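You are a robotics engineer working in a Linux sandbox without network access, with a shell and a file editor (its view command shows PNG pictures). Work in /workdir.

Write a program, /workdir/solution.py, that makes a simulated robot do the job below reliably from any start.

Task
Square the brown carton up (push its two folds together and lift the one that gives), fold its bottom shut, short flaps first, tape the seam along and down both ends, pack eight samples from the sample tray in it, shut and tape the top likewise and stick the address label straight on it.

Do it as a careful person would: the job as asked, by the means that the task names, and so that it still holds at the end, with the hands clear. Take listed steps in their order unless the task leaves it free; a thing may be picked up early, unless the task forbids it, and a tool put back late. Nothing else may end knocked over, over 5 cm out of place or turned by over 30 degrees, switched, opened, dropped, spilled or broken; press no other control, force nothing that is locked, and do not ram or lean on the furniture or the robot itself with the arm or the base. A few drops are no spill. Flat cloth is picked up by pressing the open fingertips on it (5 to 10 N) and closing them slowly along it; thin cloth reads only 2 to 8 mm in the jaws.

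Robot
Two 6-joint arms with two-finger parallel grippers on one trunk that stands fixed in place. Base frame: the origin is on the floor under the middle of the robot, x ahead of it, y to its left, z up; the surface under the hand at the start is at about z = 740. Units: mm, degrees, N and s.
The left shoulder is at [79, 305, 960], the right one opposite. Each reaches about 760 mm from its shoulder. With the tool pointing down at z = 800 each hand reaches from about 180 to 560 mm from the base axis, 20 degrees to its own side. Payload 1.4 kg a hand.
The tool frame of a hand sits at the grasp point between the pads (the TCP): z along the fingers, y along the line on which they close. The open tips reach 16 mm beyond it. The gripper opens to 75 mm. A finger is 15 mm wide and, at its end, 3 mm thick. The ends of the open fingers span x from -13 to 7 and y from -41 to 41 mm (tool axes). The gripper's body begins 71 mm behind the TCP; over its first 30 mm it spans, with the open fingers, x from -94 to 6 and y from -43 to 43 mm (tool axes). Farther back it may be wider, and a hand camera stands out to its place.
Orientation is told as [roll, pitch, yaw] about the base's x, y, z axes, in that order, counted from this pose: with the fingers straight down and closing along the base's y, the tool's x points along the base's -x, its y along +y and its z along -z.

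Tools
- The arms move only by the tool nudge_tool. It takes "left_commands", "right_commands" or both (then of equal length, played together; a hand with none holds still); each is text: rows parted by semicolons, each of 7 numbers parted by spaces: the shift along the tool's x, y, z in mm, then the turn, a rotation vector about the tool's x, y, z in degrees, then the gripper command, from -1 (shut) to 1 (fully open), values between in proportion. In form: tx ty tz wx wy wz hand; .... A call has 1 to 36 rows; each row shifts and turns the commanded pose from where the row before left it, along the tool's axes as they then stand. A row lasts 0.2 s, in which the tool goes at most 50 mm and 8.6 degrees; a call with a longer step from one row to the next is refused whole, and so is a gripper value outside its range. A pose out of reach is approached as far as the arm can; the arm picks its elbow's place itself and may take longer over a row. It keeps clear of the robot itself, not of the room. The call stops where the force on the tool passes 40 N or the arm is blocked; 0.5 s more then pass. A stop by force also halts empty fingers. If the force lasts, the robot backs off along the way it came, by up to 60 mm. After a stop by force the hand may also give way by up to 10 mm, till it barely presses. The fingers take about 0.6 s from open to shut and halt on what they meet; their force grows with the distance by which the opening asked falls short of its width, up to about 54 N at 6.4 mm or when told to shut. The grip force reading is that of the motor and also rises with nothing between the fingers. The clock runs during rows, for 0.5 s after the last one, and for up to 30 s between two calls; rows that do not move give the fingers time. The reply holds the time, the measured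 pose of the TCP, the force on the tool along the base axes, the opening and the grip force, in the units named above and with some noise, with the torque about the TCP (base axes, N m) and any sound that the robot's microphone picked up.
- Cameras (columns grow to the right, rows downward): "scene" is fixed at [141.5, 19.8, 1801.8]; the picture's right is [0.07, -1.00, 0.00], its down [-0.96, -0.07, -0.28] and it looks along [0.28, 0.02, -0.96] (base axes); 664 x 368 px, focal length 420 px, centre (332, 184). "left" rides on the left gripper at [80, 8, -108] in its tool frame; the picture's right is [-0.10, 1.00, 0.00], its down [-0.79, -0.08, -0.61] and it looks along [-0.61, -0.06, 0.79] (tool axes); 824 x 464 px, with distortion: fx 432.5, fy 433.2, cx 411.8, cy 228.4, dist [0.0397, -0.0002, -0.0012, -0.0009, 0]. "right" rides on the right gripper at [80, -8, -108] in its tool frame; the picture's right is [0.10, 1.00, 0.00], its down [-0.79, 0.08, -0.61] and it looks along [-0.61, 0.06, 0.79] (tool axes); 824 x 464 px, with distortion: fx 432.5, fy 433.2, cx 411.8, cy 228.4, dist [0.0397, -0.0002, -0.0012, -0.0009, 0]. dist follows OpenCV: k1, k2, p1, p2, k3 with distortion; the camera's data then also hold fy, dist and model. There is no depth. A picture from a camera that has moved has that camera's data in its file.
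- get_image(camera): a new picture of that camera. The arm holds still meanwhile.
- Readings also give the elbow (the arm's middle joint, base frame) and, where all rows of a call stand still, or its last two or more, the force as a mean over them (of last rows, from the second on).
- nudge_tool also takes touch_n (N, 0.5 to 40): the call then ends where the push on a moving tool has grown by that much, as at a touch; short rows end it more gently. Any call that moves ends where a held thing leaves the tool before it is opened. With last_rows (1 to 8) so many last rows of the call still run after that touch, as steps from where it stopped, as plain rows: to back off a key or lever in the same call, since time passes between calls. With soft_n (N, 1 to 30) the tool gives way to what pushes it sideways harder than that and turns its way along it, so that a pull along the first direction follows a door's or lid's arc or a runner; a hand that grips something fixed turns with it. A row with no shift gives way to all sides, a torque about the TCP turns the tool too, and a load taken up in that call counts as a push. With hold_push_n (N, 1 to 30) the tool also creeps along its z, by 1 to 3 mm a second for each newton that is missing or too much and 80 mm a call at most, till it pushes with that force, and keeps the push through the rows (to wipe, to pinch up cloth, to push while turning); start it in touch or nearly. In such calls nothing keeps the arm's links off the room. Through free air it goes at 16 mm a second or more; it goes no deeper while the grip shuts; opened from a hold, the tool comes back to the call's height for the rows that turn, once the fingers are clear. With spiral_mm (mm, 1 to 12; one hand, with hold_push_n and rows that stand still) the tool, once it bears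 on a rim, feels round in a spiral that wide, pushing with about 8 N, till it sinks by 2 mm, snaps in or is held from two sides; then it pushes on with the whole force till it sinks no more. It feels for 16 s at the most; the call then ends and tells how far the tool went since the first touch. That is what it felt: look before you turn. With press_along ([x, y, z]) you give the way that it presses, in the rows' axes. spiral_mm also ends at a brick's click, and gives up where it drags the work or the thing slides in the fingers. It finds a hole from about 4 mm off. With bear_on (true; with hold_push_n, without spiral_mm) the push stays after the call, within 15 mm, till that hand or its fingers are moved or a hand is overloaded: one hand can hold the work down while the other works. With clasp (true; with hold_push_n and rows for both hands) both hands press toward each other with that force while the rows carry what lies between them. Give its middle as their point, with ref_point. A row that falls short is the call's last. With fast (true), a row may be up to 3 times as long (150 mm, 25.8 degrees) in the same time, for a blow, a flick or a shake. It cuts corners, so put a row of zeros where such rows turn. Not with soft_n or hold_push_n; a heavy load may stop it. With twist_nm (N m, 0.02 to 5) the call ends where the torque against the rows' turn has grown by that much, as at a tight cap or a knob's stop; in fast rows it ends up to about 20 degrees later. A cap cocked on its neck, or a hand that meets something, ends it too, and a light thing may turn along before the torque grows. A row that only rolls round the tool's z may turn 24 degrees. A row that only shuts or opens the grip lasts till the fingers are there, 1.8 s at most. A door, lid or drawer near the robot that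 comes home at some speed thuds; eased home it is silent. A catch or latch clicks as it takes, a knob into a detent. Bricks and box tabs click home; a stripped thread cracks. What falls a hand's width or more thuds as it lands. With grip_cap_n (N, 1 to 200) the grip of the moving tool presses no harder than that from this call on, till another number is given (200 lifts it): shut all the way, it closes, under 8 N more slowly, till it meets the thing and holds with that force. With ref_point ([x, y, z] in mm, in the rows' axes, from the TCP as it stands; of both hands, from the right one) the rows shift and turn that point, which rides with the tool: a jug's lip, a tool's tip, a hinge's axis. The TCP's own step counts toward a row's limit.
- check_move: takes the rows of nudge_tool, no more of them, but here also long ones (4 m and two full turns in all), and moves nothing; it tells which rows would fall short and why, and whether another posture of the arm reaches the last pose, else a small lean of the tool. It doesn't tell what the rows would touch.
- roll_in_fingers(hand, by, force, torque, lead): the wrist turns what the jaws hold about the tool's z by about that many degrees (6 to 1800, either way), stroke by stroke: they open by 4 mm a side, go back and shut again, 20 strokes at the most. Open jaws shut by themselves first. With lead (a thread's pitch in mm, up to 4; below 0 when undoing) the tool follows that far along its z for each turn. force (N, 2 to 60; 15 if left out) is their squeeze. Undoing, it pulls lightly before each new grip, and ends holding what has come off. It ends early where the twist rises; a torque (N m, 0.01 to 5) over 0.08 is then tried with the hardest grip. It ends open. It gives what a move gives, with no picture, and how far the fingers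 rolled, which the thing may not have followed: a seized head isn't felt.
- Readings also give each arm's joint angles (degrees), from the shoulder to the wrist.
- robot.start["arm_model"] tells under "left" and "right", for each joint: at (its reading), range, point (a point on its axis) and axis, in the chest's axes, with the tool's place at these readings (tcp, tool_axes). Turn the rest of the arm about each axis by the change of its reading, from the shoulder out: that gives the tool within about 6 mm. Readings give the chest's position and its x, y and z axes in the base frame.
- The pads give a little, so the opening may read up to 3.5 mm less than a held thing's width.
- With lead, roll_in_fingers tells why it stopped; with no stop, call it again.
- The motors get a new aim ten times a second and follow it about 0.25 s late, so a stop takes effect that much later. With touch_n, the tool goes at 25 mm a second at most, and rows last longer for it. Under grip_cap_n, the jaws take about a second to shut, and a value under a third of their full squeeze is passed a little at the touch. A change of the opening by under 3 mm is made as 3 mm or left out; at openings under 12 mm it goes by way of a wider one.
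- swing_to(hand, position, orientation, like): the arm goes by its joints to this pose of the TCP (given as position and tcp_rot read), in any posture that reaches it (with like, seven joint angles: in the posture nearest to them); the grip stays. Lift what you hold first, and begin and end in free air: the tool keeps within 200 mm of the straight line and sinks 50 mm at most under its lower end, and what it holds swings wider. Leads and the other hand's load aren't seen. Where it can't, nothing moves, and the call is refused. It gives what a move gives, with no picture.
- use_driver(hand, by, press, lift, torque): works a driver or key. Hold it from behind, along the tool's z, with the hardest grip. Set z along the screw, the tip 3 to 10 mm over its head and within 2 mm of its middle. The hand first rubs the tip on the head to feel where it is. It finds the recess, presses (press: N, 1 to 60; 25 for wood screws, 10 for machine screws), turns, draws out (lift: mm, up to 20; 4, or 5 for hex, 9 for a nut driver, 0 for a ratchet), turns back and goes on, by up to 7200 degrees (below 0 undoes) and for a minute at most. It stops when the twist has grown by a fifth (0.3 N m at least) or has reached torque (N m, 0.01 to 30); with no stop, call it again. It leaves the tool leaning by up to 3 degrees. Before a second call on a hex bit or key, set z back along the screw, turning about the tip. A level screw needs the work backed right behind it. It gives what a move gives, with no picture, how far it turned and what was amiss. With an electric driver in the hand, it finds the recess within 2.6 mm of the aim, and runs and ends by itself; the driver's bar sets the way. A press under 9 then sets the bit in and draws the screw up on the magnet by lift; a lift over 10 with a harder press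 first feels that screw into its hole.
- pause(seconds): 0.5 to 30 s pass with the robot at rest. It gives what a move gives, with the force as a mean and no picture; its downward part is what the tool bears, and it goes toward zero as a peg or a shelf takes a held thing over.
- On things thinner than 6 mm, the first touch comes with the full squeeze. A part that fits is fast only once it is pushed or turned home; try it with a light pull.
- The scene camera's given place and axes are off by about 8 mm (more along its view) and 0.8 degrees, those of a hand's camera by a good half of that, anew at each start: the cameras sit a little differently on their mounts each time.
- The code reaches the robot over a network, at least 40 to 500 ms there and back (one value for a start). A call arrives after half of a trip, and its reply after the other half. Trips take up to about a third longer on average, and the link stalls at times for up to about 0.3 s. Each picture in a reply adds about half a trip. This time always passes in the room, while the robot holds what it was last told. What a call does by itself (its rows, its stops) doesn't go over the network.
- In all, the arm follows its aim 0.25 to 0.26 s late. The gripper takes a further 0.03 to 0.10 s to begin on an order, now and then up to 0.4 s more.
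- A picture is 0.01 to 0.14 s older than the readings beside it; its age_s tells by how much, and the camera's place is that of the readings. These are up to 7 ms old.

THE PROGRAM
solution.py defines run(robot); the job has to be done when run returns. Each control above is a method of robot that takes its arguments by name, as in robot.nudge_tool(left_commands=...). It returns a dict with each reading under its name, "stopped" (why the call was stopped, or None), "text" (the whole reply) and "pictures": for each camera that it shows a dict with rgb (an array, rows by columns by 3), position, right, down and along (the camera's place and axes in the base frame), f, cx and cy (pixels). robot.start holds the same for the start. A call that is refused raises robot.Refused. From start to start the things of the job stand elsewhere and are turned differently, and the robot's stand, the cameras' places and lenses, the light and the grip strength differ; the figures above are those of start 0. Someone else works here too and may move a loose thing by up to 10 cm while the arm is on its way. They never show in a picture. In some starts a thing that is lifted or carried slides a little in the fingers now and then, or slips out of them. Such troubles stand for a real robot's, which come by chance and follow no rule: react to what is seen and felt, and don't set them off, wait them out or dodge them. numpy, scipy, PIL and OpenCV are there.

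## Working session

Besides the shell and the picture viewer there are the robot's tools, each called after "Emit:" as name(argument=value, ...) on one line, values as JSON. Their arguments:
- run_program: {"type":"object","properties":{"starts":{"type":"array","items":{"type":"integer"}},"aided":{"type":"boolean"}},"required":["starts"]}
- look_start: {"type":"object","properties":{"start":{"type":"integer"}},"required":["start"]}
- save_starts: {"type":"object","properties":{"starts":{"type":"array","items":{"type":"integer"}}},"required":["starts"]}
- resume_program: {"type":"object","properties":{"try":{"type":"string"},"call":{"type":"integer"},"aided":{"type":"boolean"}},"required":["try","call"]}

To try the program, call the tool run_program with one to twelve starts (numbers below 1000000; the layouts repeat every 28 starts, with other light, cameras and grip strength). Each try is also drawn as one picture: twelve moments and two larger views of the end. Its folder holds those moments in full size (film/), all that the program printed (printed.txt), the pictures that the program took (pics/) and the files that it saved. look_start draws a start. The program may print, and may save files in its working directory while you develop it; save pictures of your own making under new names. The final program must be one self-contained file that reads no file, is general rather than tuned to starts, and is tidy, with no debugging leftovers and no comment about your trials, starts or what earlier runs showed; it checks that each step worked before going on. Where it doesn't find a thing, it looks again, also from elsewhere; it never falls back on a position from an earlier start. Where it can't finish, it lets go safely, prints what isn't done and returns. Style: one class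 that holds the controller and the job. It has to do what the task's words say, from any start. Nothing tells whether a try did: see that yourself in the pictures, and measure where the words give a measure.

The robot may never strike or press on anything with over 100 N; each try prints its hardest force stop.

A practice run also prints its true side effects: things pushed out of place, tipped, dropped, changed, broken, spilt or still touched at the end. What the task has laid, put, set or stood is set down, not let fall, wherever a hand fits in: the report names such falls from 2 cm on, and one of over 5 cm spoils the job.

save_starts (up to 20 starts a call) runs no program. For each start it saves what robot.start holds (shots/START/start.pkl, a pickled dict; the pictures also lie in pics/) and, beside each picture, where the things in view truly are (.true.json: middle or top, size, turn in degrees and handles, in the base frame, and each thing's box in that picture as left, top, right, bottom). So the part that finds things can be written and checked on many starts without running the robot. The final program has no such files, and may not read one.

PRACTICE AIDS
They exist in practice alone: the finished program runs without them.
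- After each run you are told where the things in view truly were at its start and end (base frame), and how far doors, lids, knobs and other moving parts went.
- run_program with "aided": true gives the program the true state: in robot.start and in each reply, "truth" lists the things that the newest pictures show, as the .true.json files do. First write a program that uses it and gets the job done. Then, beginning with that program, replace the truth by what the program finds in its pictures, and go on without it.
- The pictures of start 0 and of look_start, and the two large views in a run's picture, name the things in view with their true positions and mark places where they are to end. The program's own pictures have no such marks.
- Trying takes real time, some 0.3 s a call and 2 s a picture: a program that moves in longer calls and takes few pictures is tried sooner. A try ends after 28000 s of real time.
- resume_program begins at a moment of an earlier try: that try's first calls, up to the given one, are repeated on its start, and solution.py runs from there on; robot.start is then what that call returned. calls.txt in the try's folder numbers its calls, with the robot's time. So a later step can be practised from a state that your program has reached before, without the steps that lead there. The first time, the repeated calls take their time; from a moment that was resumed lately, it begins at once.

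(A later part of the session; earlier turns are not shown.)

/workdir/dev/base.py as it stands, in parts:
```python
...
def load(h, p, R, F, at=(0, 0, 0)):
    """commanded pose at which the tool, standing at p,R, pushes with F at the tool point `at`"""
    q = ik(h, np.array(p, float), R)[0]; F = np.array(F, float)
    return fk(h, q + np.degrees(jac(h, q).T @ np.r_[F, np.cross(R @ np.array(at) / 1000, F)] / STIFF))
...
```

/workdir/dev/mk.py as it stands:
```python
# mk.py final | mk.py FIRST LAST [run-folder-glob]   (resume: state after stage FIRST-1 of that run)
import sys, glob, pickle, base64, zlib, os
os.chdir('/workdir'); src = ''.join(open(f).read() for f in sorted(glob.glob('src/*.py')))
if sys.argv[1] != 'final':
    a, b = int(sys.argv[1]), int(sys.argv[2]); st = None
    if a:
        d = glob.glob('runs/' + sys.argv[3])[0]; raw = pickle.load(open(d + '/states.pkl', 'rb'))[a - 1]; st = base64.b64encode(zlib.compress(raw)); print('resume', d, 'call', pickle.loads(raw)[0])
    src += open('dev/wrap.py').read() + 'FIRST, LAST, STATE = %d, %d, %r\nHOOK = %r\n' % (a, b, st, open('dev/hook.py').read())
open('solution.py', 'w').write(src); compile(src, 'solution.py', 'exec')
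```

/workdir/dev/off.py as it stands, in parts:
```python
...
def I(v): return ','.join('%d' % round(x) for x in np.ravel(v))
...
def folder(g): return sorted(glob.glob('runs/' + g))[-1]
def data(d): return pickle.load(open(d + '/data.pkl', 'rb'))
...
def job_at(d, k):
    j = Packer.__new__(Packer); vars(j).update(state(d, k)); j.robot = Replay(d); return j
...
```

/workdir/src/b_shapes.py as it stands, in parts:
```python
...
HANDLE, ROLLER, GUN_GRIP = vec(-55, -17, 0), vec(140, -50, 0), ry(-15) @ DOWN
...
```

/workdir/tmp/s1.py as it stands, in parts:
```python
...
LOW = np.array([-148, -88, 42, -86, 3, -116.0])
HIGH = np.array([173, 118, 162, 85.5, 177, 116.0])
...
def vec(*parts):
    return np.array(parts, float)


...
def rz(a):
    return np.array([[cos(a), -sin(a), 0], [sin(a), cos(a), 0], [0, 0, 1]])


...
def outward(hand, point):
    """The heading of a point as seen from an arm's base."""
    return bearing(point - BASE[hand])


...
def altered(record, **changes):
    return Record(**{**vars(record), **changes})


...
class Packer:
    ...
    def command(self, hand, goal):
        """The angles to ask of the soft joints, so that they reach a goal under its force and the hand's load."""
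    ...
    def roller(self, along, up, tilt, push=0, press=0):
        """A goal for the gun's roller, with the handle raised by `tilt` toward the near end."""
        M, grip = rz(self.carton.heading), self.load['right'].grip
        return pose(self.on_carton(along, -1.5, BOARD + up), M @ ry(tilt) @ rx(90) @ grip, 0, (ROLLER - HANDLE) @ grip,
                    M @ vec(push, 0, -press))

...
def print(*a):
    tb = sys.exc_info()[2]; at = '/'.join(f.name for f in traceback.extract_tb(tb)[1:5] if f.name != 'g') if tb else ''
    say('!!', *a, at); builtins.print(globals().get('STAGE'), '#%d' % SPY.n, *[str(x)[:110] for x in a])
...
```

```bash
cd /workdir && python3 dev/slot.py 17 '104_*'; grep -n "jars" runs/104*/log.txt; sed -n '/== 6/,/== 7/p' runs/102_start119644/log.txt | cut -c1-200; cat src/h_tape.py
```

```text
104_start164278 17
   341 foot 21,-3,802 lag 0,-1,1 F 1,0,0 Qy 29 w44 T 26,-4,824/8 f1 b1 l1
   342 foot 24,-2,756 lag -2,0,1 F 0,-1,1 Qy 28 w44 T 30,-4,778/8 f1
   343 foot 45,-3,748 lag -3,0,0 F 1,0,0 Qy 13 w44 T 45,-4,772/3 l1
   344 foot 46,-3,747 lag -1,0,-1 F -2,-1,1 Qy 0 w54 T 46,-3,770/2 l1
   345 foot 41,-3,922 lag 0,-1,-1 F -4,0,-2 Qy -28 w54 T 46,-3,770/2 l1 f1 b1 r0
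5:   jars 80,-31,770 80,30,770 46,-3,770
== 6 tape #141 t419
#151 carton 389,-38,872 hd 18.4 cor 88.8 44,84,45,86 ok 0.88/3 | T ('370,38,871', -162.0) fb:43 rb:87 bb:42 lb:87
#154 take fit 418,-240,-2 -0.8,-2.6,-0.1 0.96
#159 gun_pitch fit 0,0,0,0 -0.7,-0.7,-0.3,2.8 0.82
#164 roll 125,-8,68,-6,-1 rips 2 lag -5,0,-1 F 9,-1,-3  T om 67 roller 127,-2,-8 c 368,39,-163 90
#165 roll 72,12,60,-1,10 rips 4 lag 9,-3,-2 F 4,0,7  T om 56 roller 87,-1,11 c 368,39,-163 90
#168 roll -95,12,48,-1,10 rips 9 lag 5,-7,-3 F 2,0,5  T om 46 roller -86,-7,11 c 369,38,-163 90
#171 roll -110,12,44,-1 rips 1 lag -9,1,-5 F -1,0,-4  T om 45 roller -111,-5,10 c 369,38,-163 90
#172 roll -124,-36,38,6,1 rips 2 lag -8,1,-2 F -6,2,-3  T om 39 roller -125,-6,-39 c 369,37,-163 90
#173 roll -125,-52,38,7,1 rips 3 lag -3,0,1 F -6,0,-2  T om 38 roller -125,-2,-52 c 371,36,-162 90
#174 roll -125,-52,44,6,1 rips 3 lag -4,1,2 F -5,-1,-6  T om 44 roller -125,-1,-52 c 371,36,-162 90
#175 roll -125,-52,48,6,1 rips 3 lag -3,2,0 F -6,-1,-4  T om 48 roller -125,-2,-53 c 371,36,-162 90
#176 roll -125,-52,52,6,1 rips 3 lag -5,3,1 F -9,0,-3 snap T om 52 roller -127,-1,-52 c 371,37,-162 90
!! Mishap: right hand out of reach, approached as far as the arm can tape/roll_tape/move/play
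#196 carton 389,-39,872 hd 18.9 cor 90.8 88,90,88,90 ok 0.89/3 | T ('368,35,871', -161.0) rb:90 fb:90 bb:90
#209 around {'gun': ['417,-242,-1'], 'label': ['421,-389,-2'], 'sample': ['507,311,0', '569,406,0', '492,394,0', '416,381,0', '430,298,0', '353,285,0', '340,368,0', '583,323,0']} ('596,475,763', '-110
#217 carton 390,-40,872 hd 18.8 cor 91.2 89,88,88,89 ok 0.88/3 | T ('368,35,871', -161.0) rb:90 fb:90 bb:90
   tape 172 193 196 194 192 195 197 185 | 221 210 207 | 130 99 85
== 7 tip_over #219 t594

    # Taping

    def gun_pitch(self):
        """How far the gun's nose has tipped down in the fingers, from how the edges of its handle converge."""
        def handle(aside, up, heading, pitch):
            axes = R @ GUN_GRIP.T @ ry(pitch) @ rz(heading)
            return [p + block((-90, -15), (aside - 10.5, aside + 10.5), (up + 15,)) @ axes.T]
        view = self.look('right')
        p, R = place('right', view.q, self.errors['right'])
        numbers, agreed = fit([view], 'red', handle, np.zeros(4), vec(10, 10, 10, 30), 50)
        return numbers[3] * np.interp(numbers[3], (1, 4), (0, 1)) if agreed > 0.5 else 0

    def take_gun(self):
        """Carry the gun over the carton and see how it sits in the fingers. It will go back to its first place."""
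        def at_handle(x, y, heading):
            return pose(vec(x, y, GUN_HEIGHT - 1) + rz(heading) @ HANDLE, rz(heading) @ gun.grip, 60, NONE)
        gun = Record(name='gun', place=self.thing('gun'), grip=GUN_GRIP, width=21, squeeze=200, lift=200, weight=4.6,
                     middle=(vec(10, 0, -6) - HANDLE) @ GUN_GRIP,
                     points=(block(range(-150, 151, 50), (-62, 62), (-29, 29)) - HANDLE) @ GUN_GRIP)
        gun.home = at_handle(*gun.place)
        self.take('right', gun)
        self.travel(right=self.roller(150, 95, 60))
        pitch = self.gun_pitch()
        gun.grip = ry(-pitch) @ GUN_GRIP
        gun.home, self.things['gun'] = at_handle(*self.gun_place), [self.gun_place]
        expect(pitch < 12, 'the gun has slid in the fingers')

    def roller(self, along, up, tilt, push=0, press=0):
        """A goal for the gun's roller, with the handle raised by `tilt` toward the near end."""
        M, grip = rz(self.carton.heading), self.load['right'].grip
        return pose(self.on_carton(along, -1.5, BOARD + up), M @ ry(tilt) @ rx(90) @ grip, 0, (ROLLER - HANDLE) @ grip,
                    M @ vec(push, 0, -press))

    def roll(self, *stations):
        self.move(step=5, turn=2, right=[self.roller(*station) for station in stations])
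        self.check_hold('right')

    def press(self, along, across, force):
        """Press on the shut carton with the left fingertips."""
        goal = pose(self.on_carton(along, across, BOARD), rz(self.carton.heading) @ ry(-5) @ inward('left', 30), 0,
                    vec(5, 0, 16))
        self.travel(left=shifted(goal, 30 * Z))
        self.move(step=8, left=[goal, altered(goal, force=-force * Z)])

    def hold_shut(self):
        """Press both long flaps down with the open left fingers."""
        force = 19 if self.carton.upper[0] < 65 else 11

        def at(angle):
            return pose(self.on_carton(-70, 0, 56 * cos(angle) + 2), rz(self.carton.heading - 26) @ ry(-45) @ DOWN,
                        min(75, 2.2 * (WIDE - 54 * sin(angle))), vec(5, 0, 16),
                        -np.interp(angle, (42, 90), (0, force)) * Z)
        self.travel(left=shifted(at(0), vec(-70, 110, 30)))
        self.move(left=shifted(at(0), 20 * Z))
        self.move(step=6, left=[at(angle) for angle in range(30, 91, 5)])
        self.carton = altered(self.carton, upper=np.full(4, 90.0))

    def roll_tape(self):
        """Roll up the far end, along the seam and down the near end, and tilt the blade into the tape there."""
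        self.heard = ''
        self.roll((150, 30, 64), (142, -50, 74), (126, -54, 77), (126, -54, 77, -7), (125, -40, 76, -7, -1),
                  (125, -25, 72, -7, -1), (125, -8, 68, -6, -1))
        expect('rip' in self.heard or self.tries, 'the tape does not take on the far end')
        self.roll((124, 0, 66, -4), (119, 11, 64, -2, 1), (108, 13, 62, -1, 2), (92, 12, 60, -1, 6),
                  (72, 12, 60, -1, 10))
        if (self.lag('right') @ rz(self.carton.heading))[0] > 15:
            self.roll((100, 12, 60), (95, 25, 60, -1), (85, 12, 60, -1, 4), (72, 12, 60, -1, 10))
        self.lift_off('left')
        self.move(left=shifted(self.goal['left'], vec(-40, 170, 30)))
        self.roll((20, 12, 58, -1, 10), (-40, 12, 52, -1, 10), (-95, 12, 48, -1, 10))
        self.press(40, 42, 14)
        self.heard = ''
        self.roll((-106, 12, 45, -1, 7), (-110, 12, 44, -1))
        for down in (15, 21, 28):
            self.roll((-135, 14, 42, -1), (-135, -down, 40), (-123, -down, 38), (-123, -down - 1, 38, 4),
                      (-124, -36, 38, 6, 1))
            if self.lag('right')[2] < 20:
                break
        self.roll((-125, -52, 38, 7, 1))
        snaps = self.heard.count('snap')
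        for tilt in range(44, 61, 4):
            self.roll((-125, -52, tilt, 6, 1))
            if self.heard.count('snap') > snaps:
                break
        self.move(step=10, right=[self.roller(-165, -45, tilt), self.roller(-165, 50, 45)])
        expect('snap' in self.heard or self.tries, 'the tape does not part at the blade')

    def tape_gaps(self):
        """How many stretches of the seam and of the two ends show no tape."""
        views, M = self.find_carton(), rz(self.carton.heading)
        self.travel(left=self.vantage('left', self.on_carton(LONG, 0, -30), 250, 50, 90))
        views.append(self.look('left'))
        spots = [(self.on_carton(along, 0, BOARD), Z) for along in np.linspace(-96, 96, 8)]
        spots += [(self.on_carton(end * (LONG + BOARD), 0, -down), end * M[:, 0])
                  for end in (-1, 1) for down in (9, 27, 46)]
        return sum(tape_depth(views, *spot, M[:, 1]) < 0.02 for spot in spots)

    def tape(self, x):
        """Tape the upper seam, with the carton at this x, where the gun reaches both its ends."""
        middle = self.spot_near(x, -48, 125)
        if self.carton.upper[0] < 65:
            self.bring(BENT_FLAP, middle, outward('right', middle - 147 * rz(18) @ Y))
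        elif not self.tape_gaps() and min(self.carton.upper[::2]) > 80:
            return
        self.park('left')
        self.take_gun()
        self.hold_shut()
        self.roll_tape()
        self.lift_off('left')
        self.park('left')
        self.put_back('right')
        gaps = self.tape_gaps()
        expect(min(self.carton.upper[::2]) > 80, 'the tape does not hold the flaps')
        self.insist(not gaps, 'the tape has a gap')
```

```bash
cd /workdir && grep -n "#209 around" runs/102_start119644/log.txt; cat > tmp/r.py <<'E'
exec(open('/workdir/dev/off.py').read())
d=folder('102_start119644'); D=data(d)
print(LOW,HIGH)
for c in D:
    if 171<=c['n']<=182 and c['call']!='get_image':
        print(c['n'],c['at'],I(c['sent']['right']),'|',I(np.delete(c['r']['right_joint angles'],2)),I(c['r']['right_position']))
        if c['n']==177: print({k:v for k,v in c['r'].items() if 'reach' in k}); print(c['r']['text'][:900])
E
python3 tmp/r.py; grep -l "out of reach" runs/09*/printed.txt runs/10*/printed.txt | xargs grep "out of reach" | cut -c1-150
```

```text
30:#209 around {'gun': ['417,-242,-1'], 'label': ['421,-389,-2'], 'sample': ['507,311,0', '569,406,0', '492,394,0', '416,381,0', '430,298,0', '353,285,0', '340,368,0', '583,323,0']} ('596,475,763', '-110', '0') | T {('501,395,768', 108.0, 0), ('591,324,768', 87.0, 0), ('578,407,768', 94.0, 0), ('514,312,768', 101.0, 0), ('347,370,768', 111.0, 0), ('424,382,768', 97.0, 0), ('360,287,768', 104.0, 0), ('437,299,768', 90.0, 0)}
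[-148.  -88.   42.  -86.    3. -116.] [173.  118.  162.   85.5 177.  116. ]
171 roll:1136 8,-22,132,64,7,56 | 8,-20,131,69,11,51 188,-112,1104
172 roll:1136 6,-25,147,48,6,43 | 5,-21,146,63,10,38 160,-121,1047
173 roll:1136 6,-23,150,42,6,42 | 5,-20,148,58,10,37 160,-122,1031
174 roll:1136 7,-20,145,45,7,48 | 6,-18,145,57,10,46 176,-116,1043
175 roll:1136 8,-18,141,47,8,51 | 8,-16,142,57,11,51 187,-112,1049
176 roll:1136 9,-15,138,49,9,54 | 8,-14,138,59,11,54 198,-108,1057
177 roll_tape:1186 6,-33,127,85,8,50 | 5,-29,130,89,12,42 143,-123,1128
{'right hand out of reach, approached as far as the arm can': 'row 14 (row 14: joint 4 at its end (1 is at the shoulder); short by 10.0 mm and 1.0 degrees)'}
time: 528.9
left_position: [411.3, 6.4, 951.4]
left_tcp_rot: [9.7, -30.8, -76.4]
left_force: [1.1, 0.4, 17.8]
left_torque: [0.0, 0.05, 0.01]
left_grip_width: 0.0
left_grip_force: 39.0
left_joint angles: [39.2, 21.1, 0.0, 89.0, 39.1, 80.1, -31.8]
left_elbow: [148.9, 226.9, 1205.8]
right_position: [142.9, -123.2, 1128.4]
right_tcp_rot: [70.6, 51.7, -8.0]
right_force: [-0.7, 0.1, -4.8]
right_torque: [-0.1, 0.28, -0.04]
right_grip_width: 21.8
right_grip_force: 54.2
right_joint angles: [5.1, -28.6, 0.0, 130.3, 89.2, 12.1, 42.2]
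right_elbow: [-46.0, -308.9, 1191.8]
right hand out of reach, approached as far as the arm can: row 14 (row 14: joint 4 at its end (1 is at the shoulder); short by 10.0 mm and 1.0 degrees)
right joints allow a turn about the tool's z of: [20.0, -200.0]
chest position: [-0.2, -0.1, 960.3]
chest axes: [[1.0, 0.0, 0.0002], [0.0, 1.0, 0.0], [-0.0002, 0.0, 1.0]]
178 back_off:701 5,-31,131,85,8,46 | 5,-34,132,79,8,54 145,-123,1141
179 park:661 5,-31,131,85,8,46 | 5,-34,132,79,8,55 145,-123,1141
180 anchor:584 5,-31,131,85,8,46 | 5,-34,132,79,8,55 145,-123,1141
181 park:661 0,5,95,69,90,0 | -1,4,95,70,86,2 354,-291,1001
182 anchor:584 0,5,95,69,90,0 | 0,5,95,71,90,0 347,-301,994
runs/096_start563880/printed.txt:25 #476 Mishap: right hand out of reach, approached as far as the arm can
runs/096_start563880/printed.txt:25 #503 Mishap: right hand out of reach, approached as far as the arm can
runs/096_start563880/printed.txt:25 #530 Mishap: right hand out of reach, approached as far as the arm can
runs/102_start119644/printed.txt:6 #177 Mishap: right hand out of reach, approached as far as the arm can
```

```bash
cd /workdir && cat > tmp/r.py <<'E'
exec(open('/workdir/dev/off.py').read())
for g in ('102_start119644','102_start650062','102_start164278'):
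  d=folder(g); j=job_at(d,5)
  j.load['right']=Record(grip=GUN_GRIP,weight=4.6,middle=(vec(10, 0, -6) - HANDLE) @ GUN_GRIP)
  for x,y in ((385,-48),(389,-39),(375,-48),(415,-48),(385,-70)):
    m=vec(x,y,872 if x<400 else 797); j.carton=altered(j.carton,middle=m,heading=outward('right', m - 147 * rz(18) @ Y))
    print(g[9:],x,y,'%.0f'%j.carton.heading,' | '.join(I(j.command('right',j.roller(*s))) for s in ((-165,-45,52),(-165,50,45),(-165,50,55),(-155,40,58),(-135,14,42))))
  break
E
python3 tmp/r.py
```

```text
119644 385 -48 17 5,-22,143,75,8,43 | 6,-35,129,85,7,51 | 8,-28,122,85,9,61 | 8,-22,120,85,9,60 | 5,-27,136,77,6,42
119644 389 -39 18 7,-21,142,72,8,45 | 7,-32,128,85,7,49 | 9,-25,120,85,9,60 | 9,-19,119,85,9,59 | 7,-26,135,73,6,45
119644 375 -48 17 5,-23,143,79,8,39 | 6,-38,130,85,8,53 | 8,-30,123,85,9,63 | 8,-24,121,85,9,61 | 5,-28,136,82,6,37
119644 415 -48 16 6,-8,152,41,7,52 | 5,-24,142,69,6,44 | 6,-18,134,70,8,54 | 7,-13,132,66,8,59 | 6,-18,148,44,6,53
119644 385 -70 14 1,-24,144,80,8,38 | 3,-40,130,85,8,55 | 5,-32,123,85,10,64 | 5,-26,122,85,9,62 | 1,-29,137,84,6,36
```

```bash
cd /workdir && sed -i 's/for s in ((-165,-45,52).*$/for s in ((-160,-45,52),(-160,50,35),(-145,50,45),(-145,50,38),(-135,45,42))))/' tmp/r.py && python3 tmp/r.py
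```

```text
119644 385 -48 17 6,-22,142,73,8,44 | 3,-41,136,85,5,40 | 6,-29,126,85,7,47 | 4,-33,132,85,5,39 | 5,-27,129,84,6,42
119644 389 -39 18 7,-20,141,70,8,47 | 5,-37,135,85,5,37 | 7,-26,125,85,6,45 | 5,-30,131,85,5,37 | 7,-26,128,80,6,45
119644 375 -48 17 5,-23,143,77,8,41 | 4,-44,137,85,6,43 | 6,-31,128,85,7,49 | 5,-36,133,85,6,41 | 5,-30,130,85,6,42
119644 415 -48 16 6,-7,151,40,7,53 | 3,-28,149,67,4,32 | 6,-22,140,60,6,52 | 5,-26,146,58,5,45 | 6,-22,143,53,6,52
119644 385 -70 14 2,-24,144,78,8,40 | 0,-46,137,85,6,44 | 3,-33,128,85,7,50 | 1,-38,133,85,6,43 | 2,-31,130,85,6,43
```

```bash
cd /workdir && cp -r src bak/src104 && cat dev/check.py && python3 dev/check.py '101_*' 0 5 && cp tmp/a.png tmp/c1.png && python3 dev/check.py '101_*' 5 10 && cp tmp/a.png tmp/c2.png
```

```text
# check.py GLOB [first last]: one row per try: bottom tape (near, far), samples, top tape far, finished top with label
import sys,glob,json,cv2,numpy as np
rows=[]
runs=sorted(glob.glob('/workdir/runs/'+sys.argv[1]))
if len(sys.argv)>2: runs=runs[int(sys.argv[2]):int(sys.argv[3])]
for d in runs:
    F=[f for f in sorted(glob.glob(d+'/pics/*.png'),key=lambda f:int(f.split('/')[-1].split('_')[0])) if '/000_' not in f]
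    J=[json.load(open(f[:-4]+'.json')) for f in F]; left=[i for i,f in enumerate(F) if f.endswith('left.png') and i>45]
    far=[i for i in left if F[i-1].endswith('scene.png') and J[i]['along'][0]<-0.1 and J[i]['along'][1]<-0.55]
    cnt=[i for i in left if J[i]['along'][2]<-0.88 and J[i]['down'][1]>0.5 and abs(J[i]['position'][1])<120]
    c=cnt[-1] if cnt else len(F); bot=[i for i in far if i<c]; top=[i for i in far if i>c]
    def im(i,box):
        if i is None: return np.zeros((230,300,3),np.uint8)
        a=cv2.imread(F[i])[::-1,::-1]; return cv2.resize(a[box[1]:box[3],box[0]:box[2]],(300,230),interpolation=cv2.INTER_AREA)
    A=(200,130,636,464); B=(110,30,676,464)
    r=np.hstack([im(bot[-1]-2 if bot else None,A),im(bot[-1] if bot else None,B),im(c if cnt else None,(200,130,636,464)),im(top[-1] if top else None,B),im(len(F)-2,A)])
    cv2.putText(r,d.split('start')[-1],(4,20),0,0.7,(255,0,255),2); rows.append(r)
cv2.imwrite('/workdir/tmp/a.png',np.vstack(rows))
```

View /workdir/tmp/c1.png

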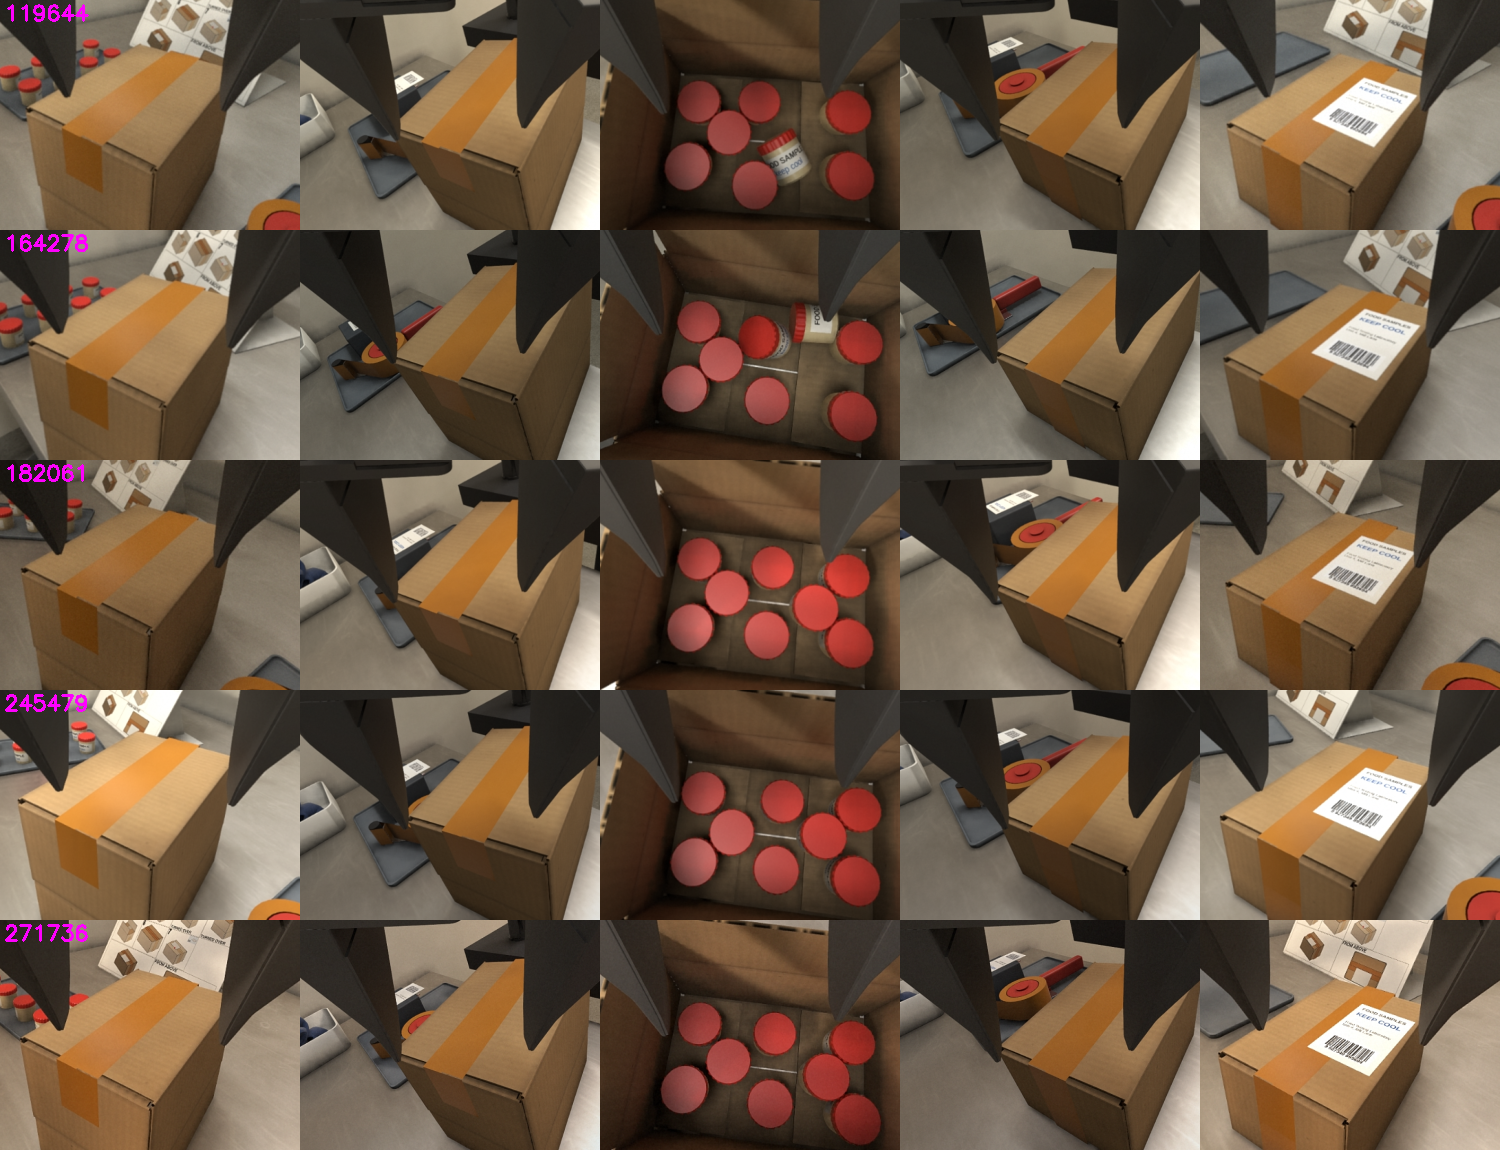

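View /workdir/tmp/c2.png

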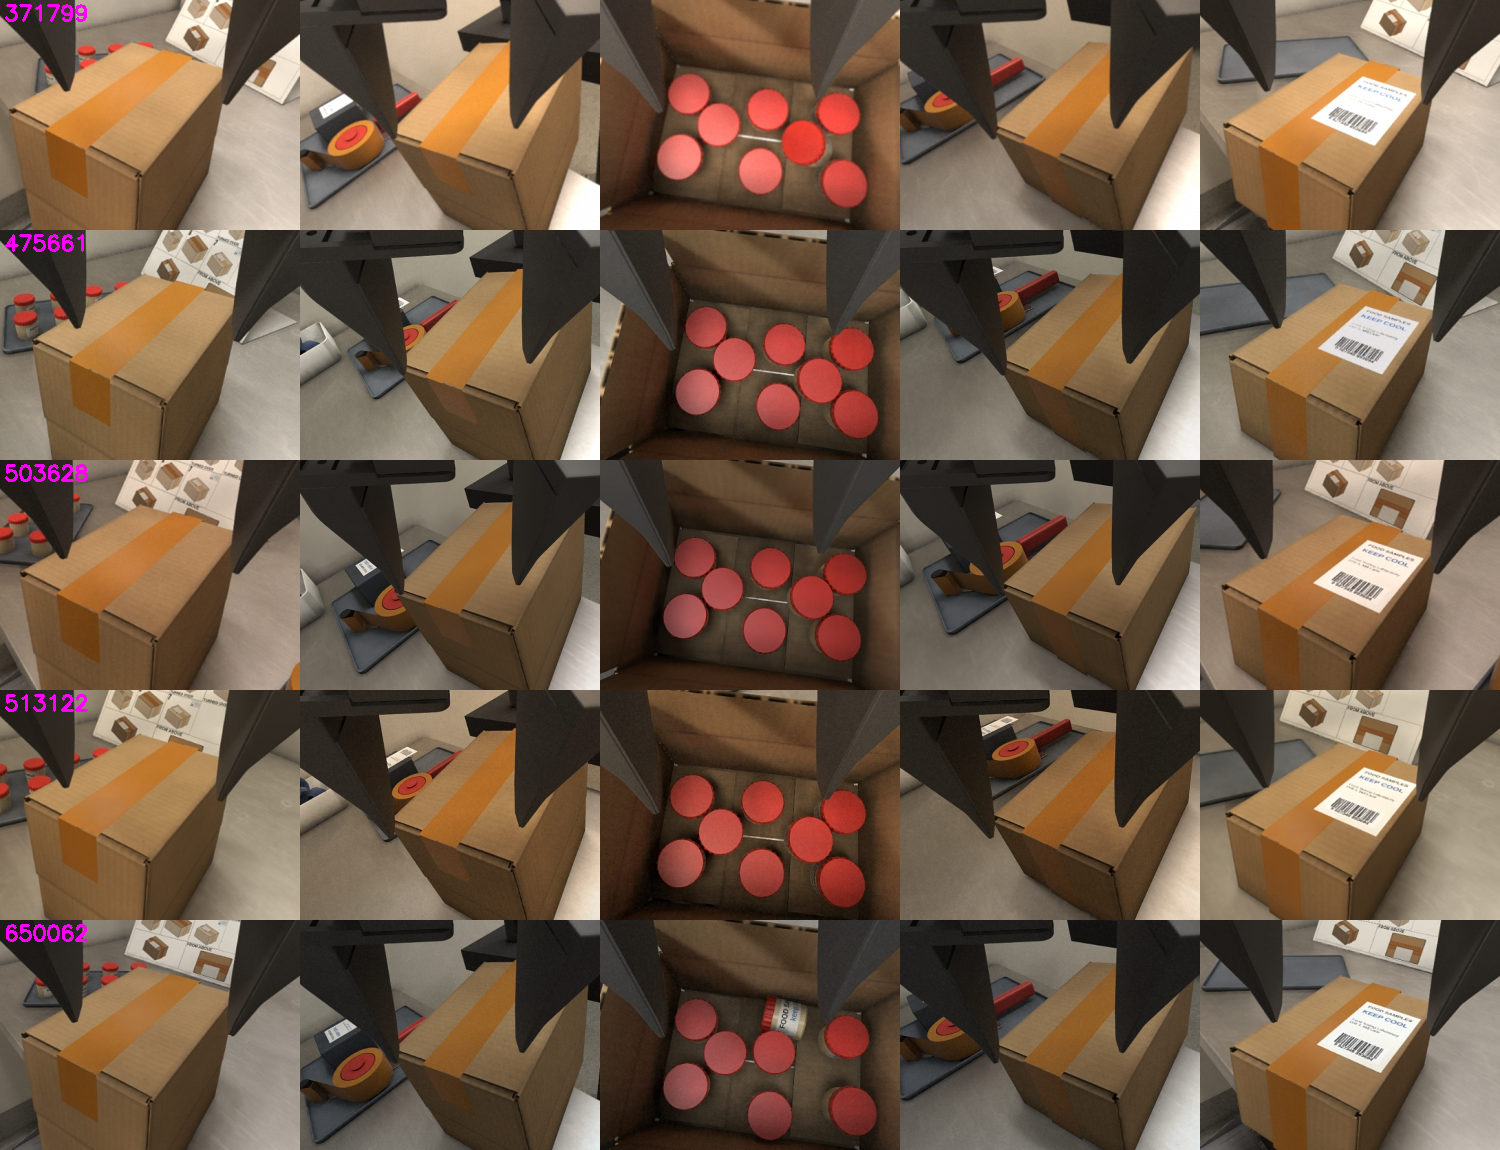

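```bash
cd /workdir && python3 dev/mk.py final && wc -l solution.py && awk 'length>120{print FILENAME": "FNR}' solution.py; python3 - <<'E'
import ast,re
s=open('/workdir/solution.py').read(); t=ast.parse(s)
names=[n.name for n in ast.walk(t) if isinstance(n,(ast.FunctionDef,ast.ClassDef))]+[n.id for b in t.body if isinstance(b,ast.Assign) for x in b.targets for n in ast.walk(x) if isinstance(n,ast.Name)]+[a.asname or a.name for b in t.body if isinstance(b,(ast.Import,ast.ImportFrom)) for a in b.names]
print([n for n in set(names) if len(re.findall(r'\b'+n+r'\b',s))<2])
E
grep -n "open(\|truth\|pickle" solution.py; cat src/a_math.py | head -60; python3 dev/dry.py 10 19 3 2>&1 | tail -15
```

```text
1427 solution.py
['__init__', 'run']
"""Squares, tapes, packs and labels a carton with two arms. Units: mm, degrees, N and s."""
from contextlib import contextmanager, suppress
from functools import partial
from itertools import combinations, product
from types import SimpleNamespace as Record

import cv2
import numpy as np
from scipy.optimize import least_squares

HANDS = ('left', 'right')
CAMERAS = (*HANDS, 'scene')
SIDE = {'left': 1, 'right': -1}
BASE = {hand: np.array([60, 300 * SIDE[hand], 960.0]) for hand in HANDS}
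X, Y, Z = np.eye(3)
NONE = np.zeros(3)

# The arms: joint ranges, link lengths and weights (N), stiffness of the motors (N m/rad),
# and the give (degrees per N m) and play (degrees) of the gears, which the readings leave out.
LOW = np.array([-148, -88, 42, -86, 3, -116.0])
HIGH = np.array([173, 118, 162, 85.5, 177, 116.0])
UPPER, FORE, CRANK = 264.0, np.hypot(245, 60), np.degrees(np.arctan2(60, 245))
WEIGHTS = np.array([0, 11.8, 8.8, 4.4, 3.4, 6.9])
STIFFNESS = np.array([300, 300, 300, 14, 12.5, 12])
GIVE = np.array([0, 0.045, 0.045, 0.42, 0.5, 0])
PLAY = np.array([0, 0, 0, 0.15, 0.16, 0])
DOWN = np.diag([-1.0, 1.0, -1.0])
WRIST = np.array([-44, 0, -166.3])
TIP = np.array([0, 0, 16.0])


def vec(*parts):
    return np.array(parts, float)


def norm(v):
    return np.linalg.norm(v, axis=-1)


def unit(v):
    return v / (norm(v)[..., None] + 1e-12)


def sin(a):
    return np.sin(np.radians(a))


def cos(a):
    return np.cos(np.radians(a))


def bearing(v):
    return np.degrees(np.arctan2(v[1], v[0]))


def wrap(a, period=360):
    return (a + period / 2) % period - period / 2


def rx(a):
Traceback (most recent call last):
  File "/workdir/dev/dry.py", line 66, in <module>
    for k, (name, step) in enumerate(job.steps()[:int(sys.argv[2]) + 1]): job.on = k >= int(sys.argv[1]); globals()['STAGE'] = k; step()
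                                                                                                                                  ~~~~^^
  File "<string>", line 1304, in pack
  File "<string>", line 1290, in sits_well
AttributeError: 'NoneType' object has no attribute 'free'
```

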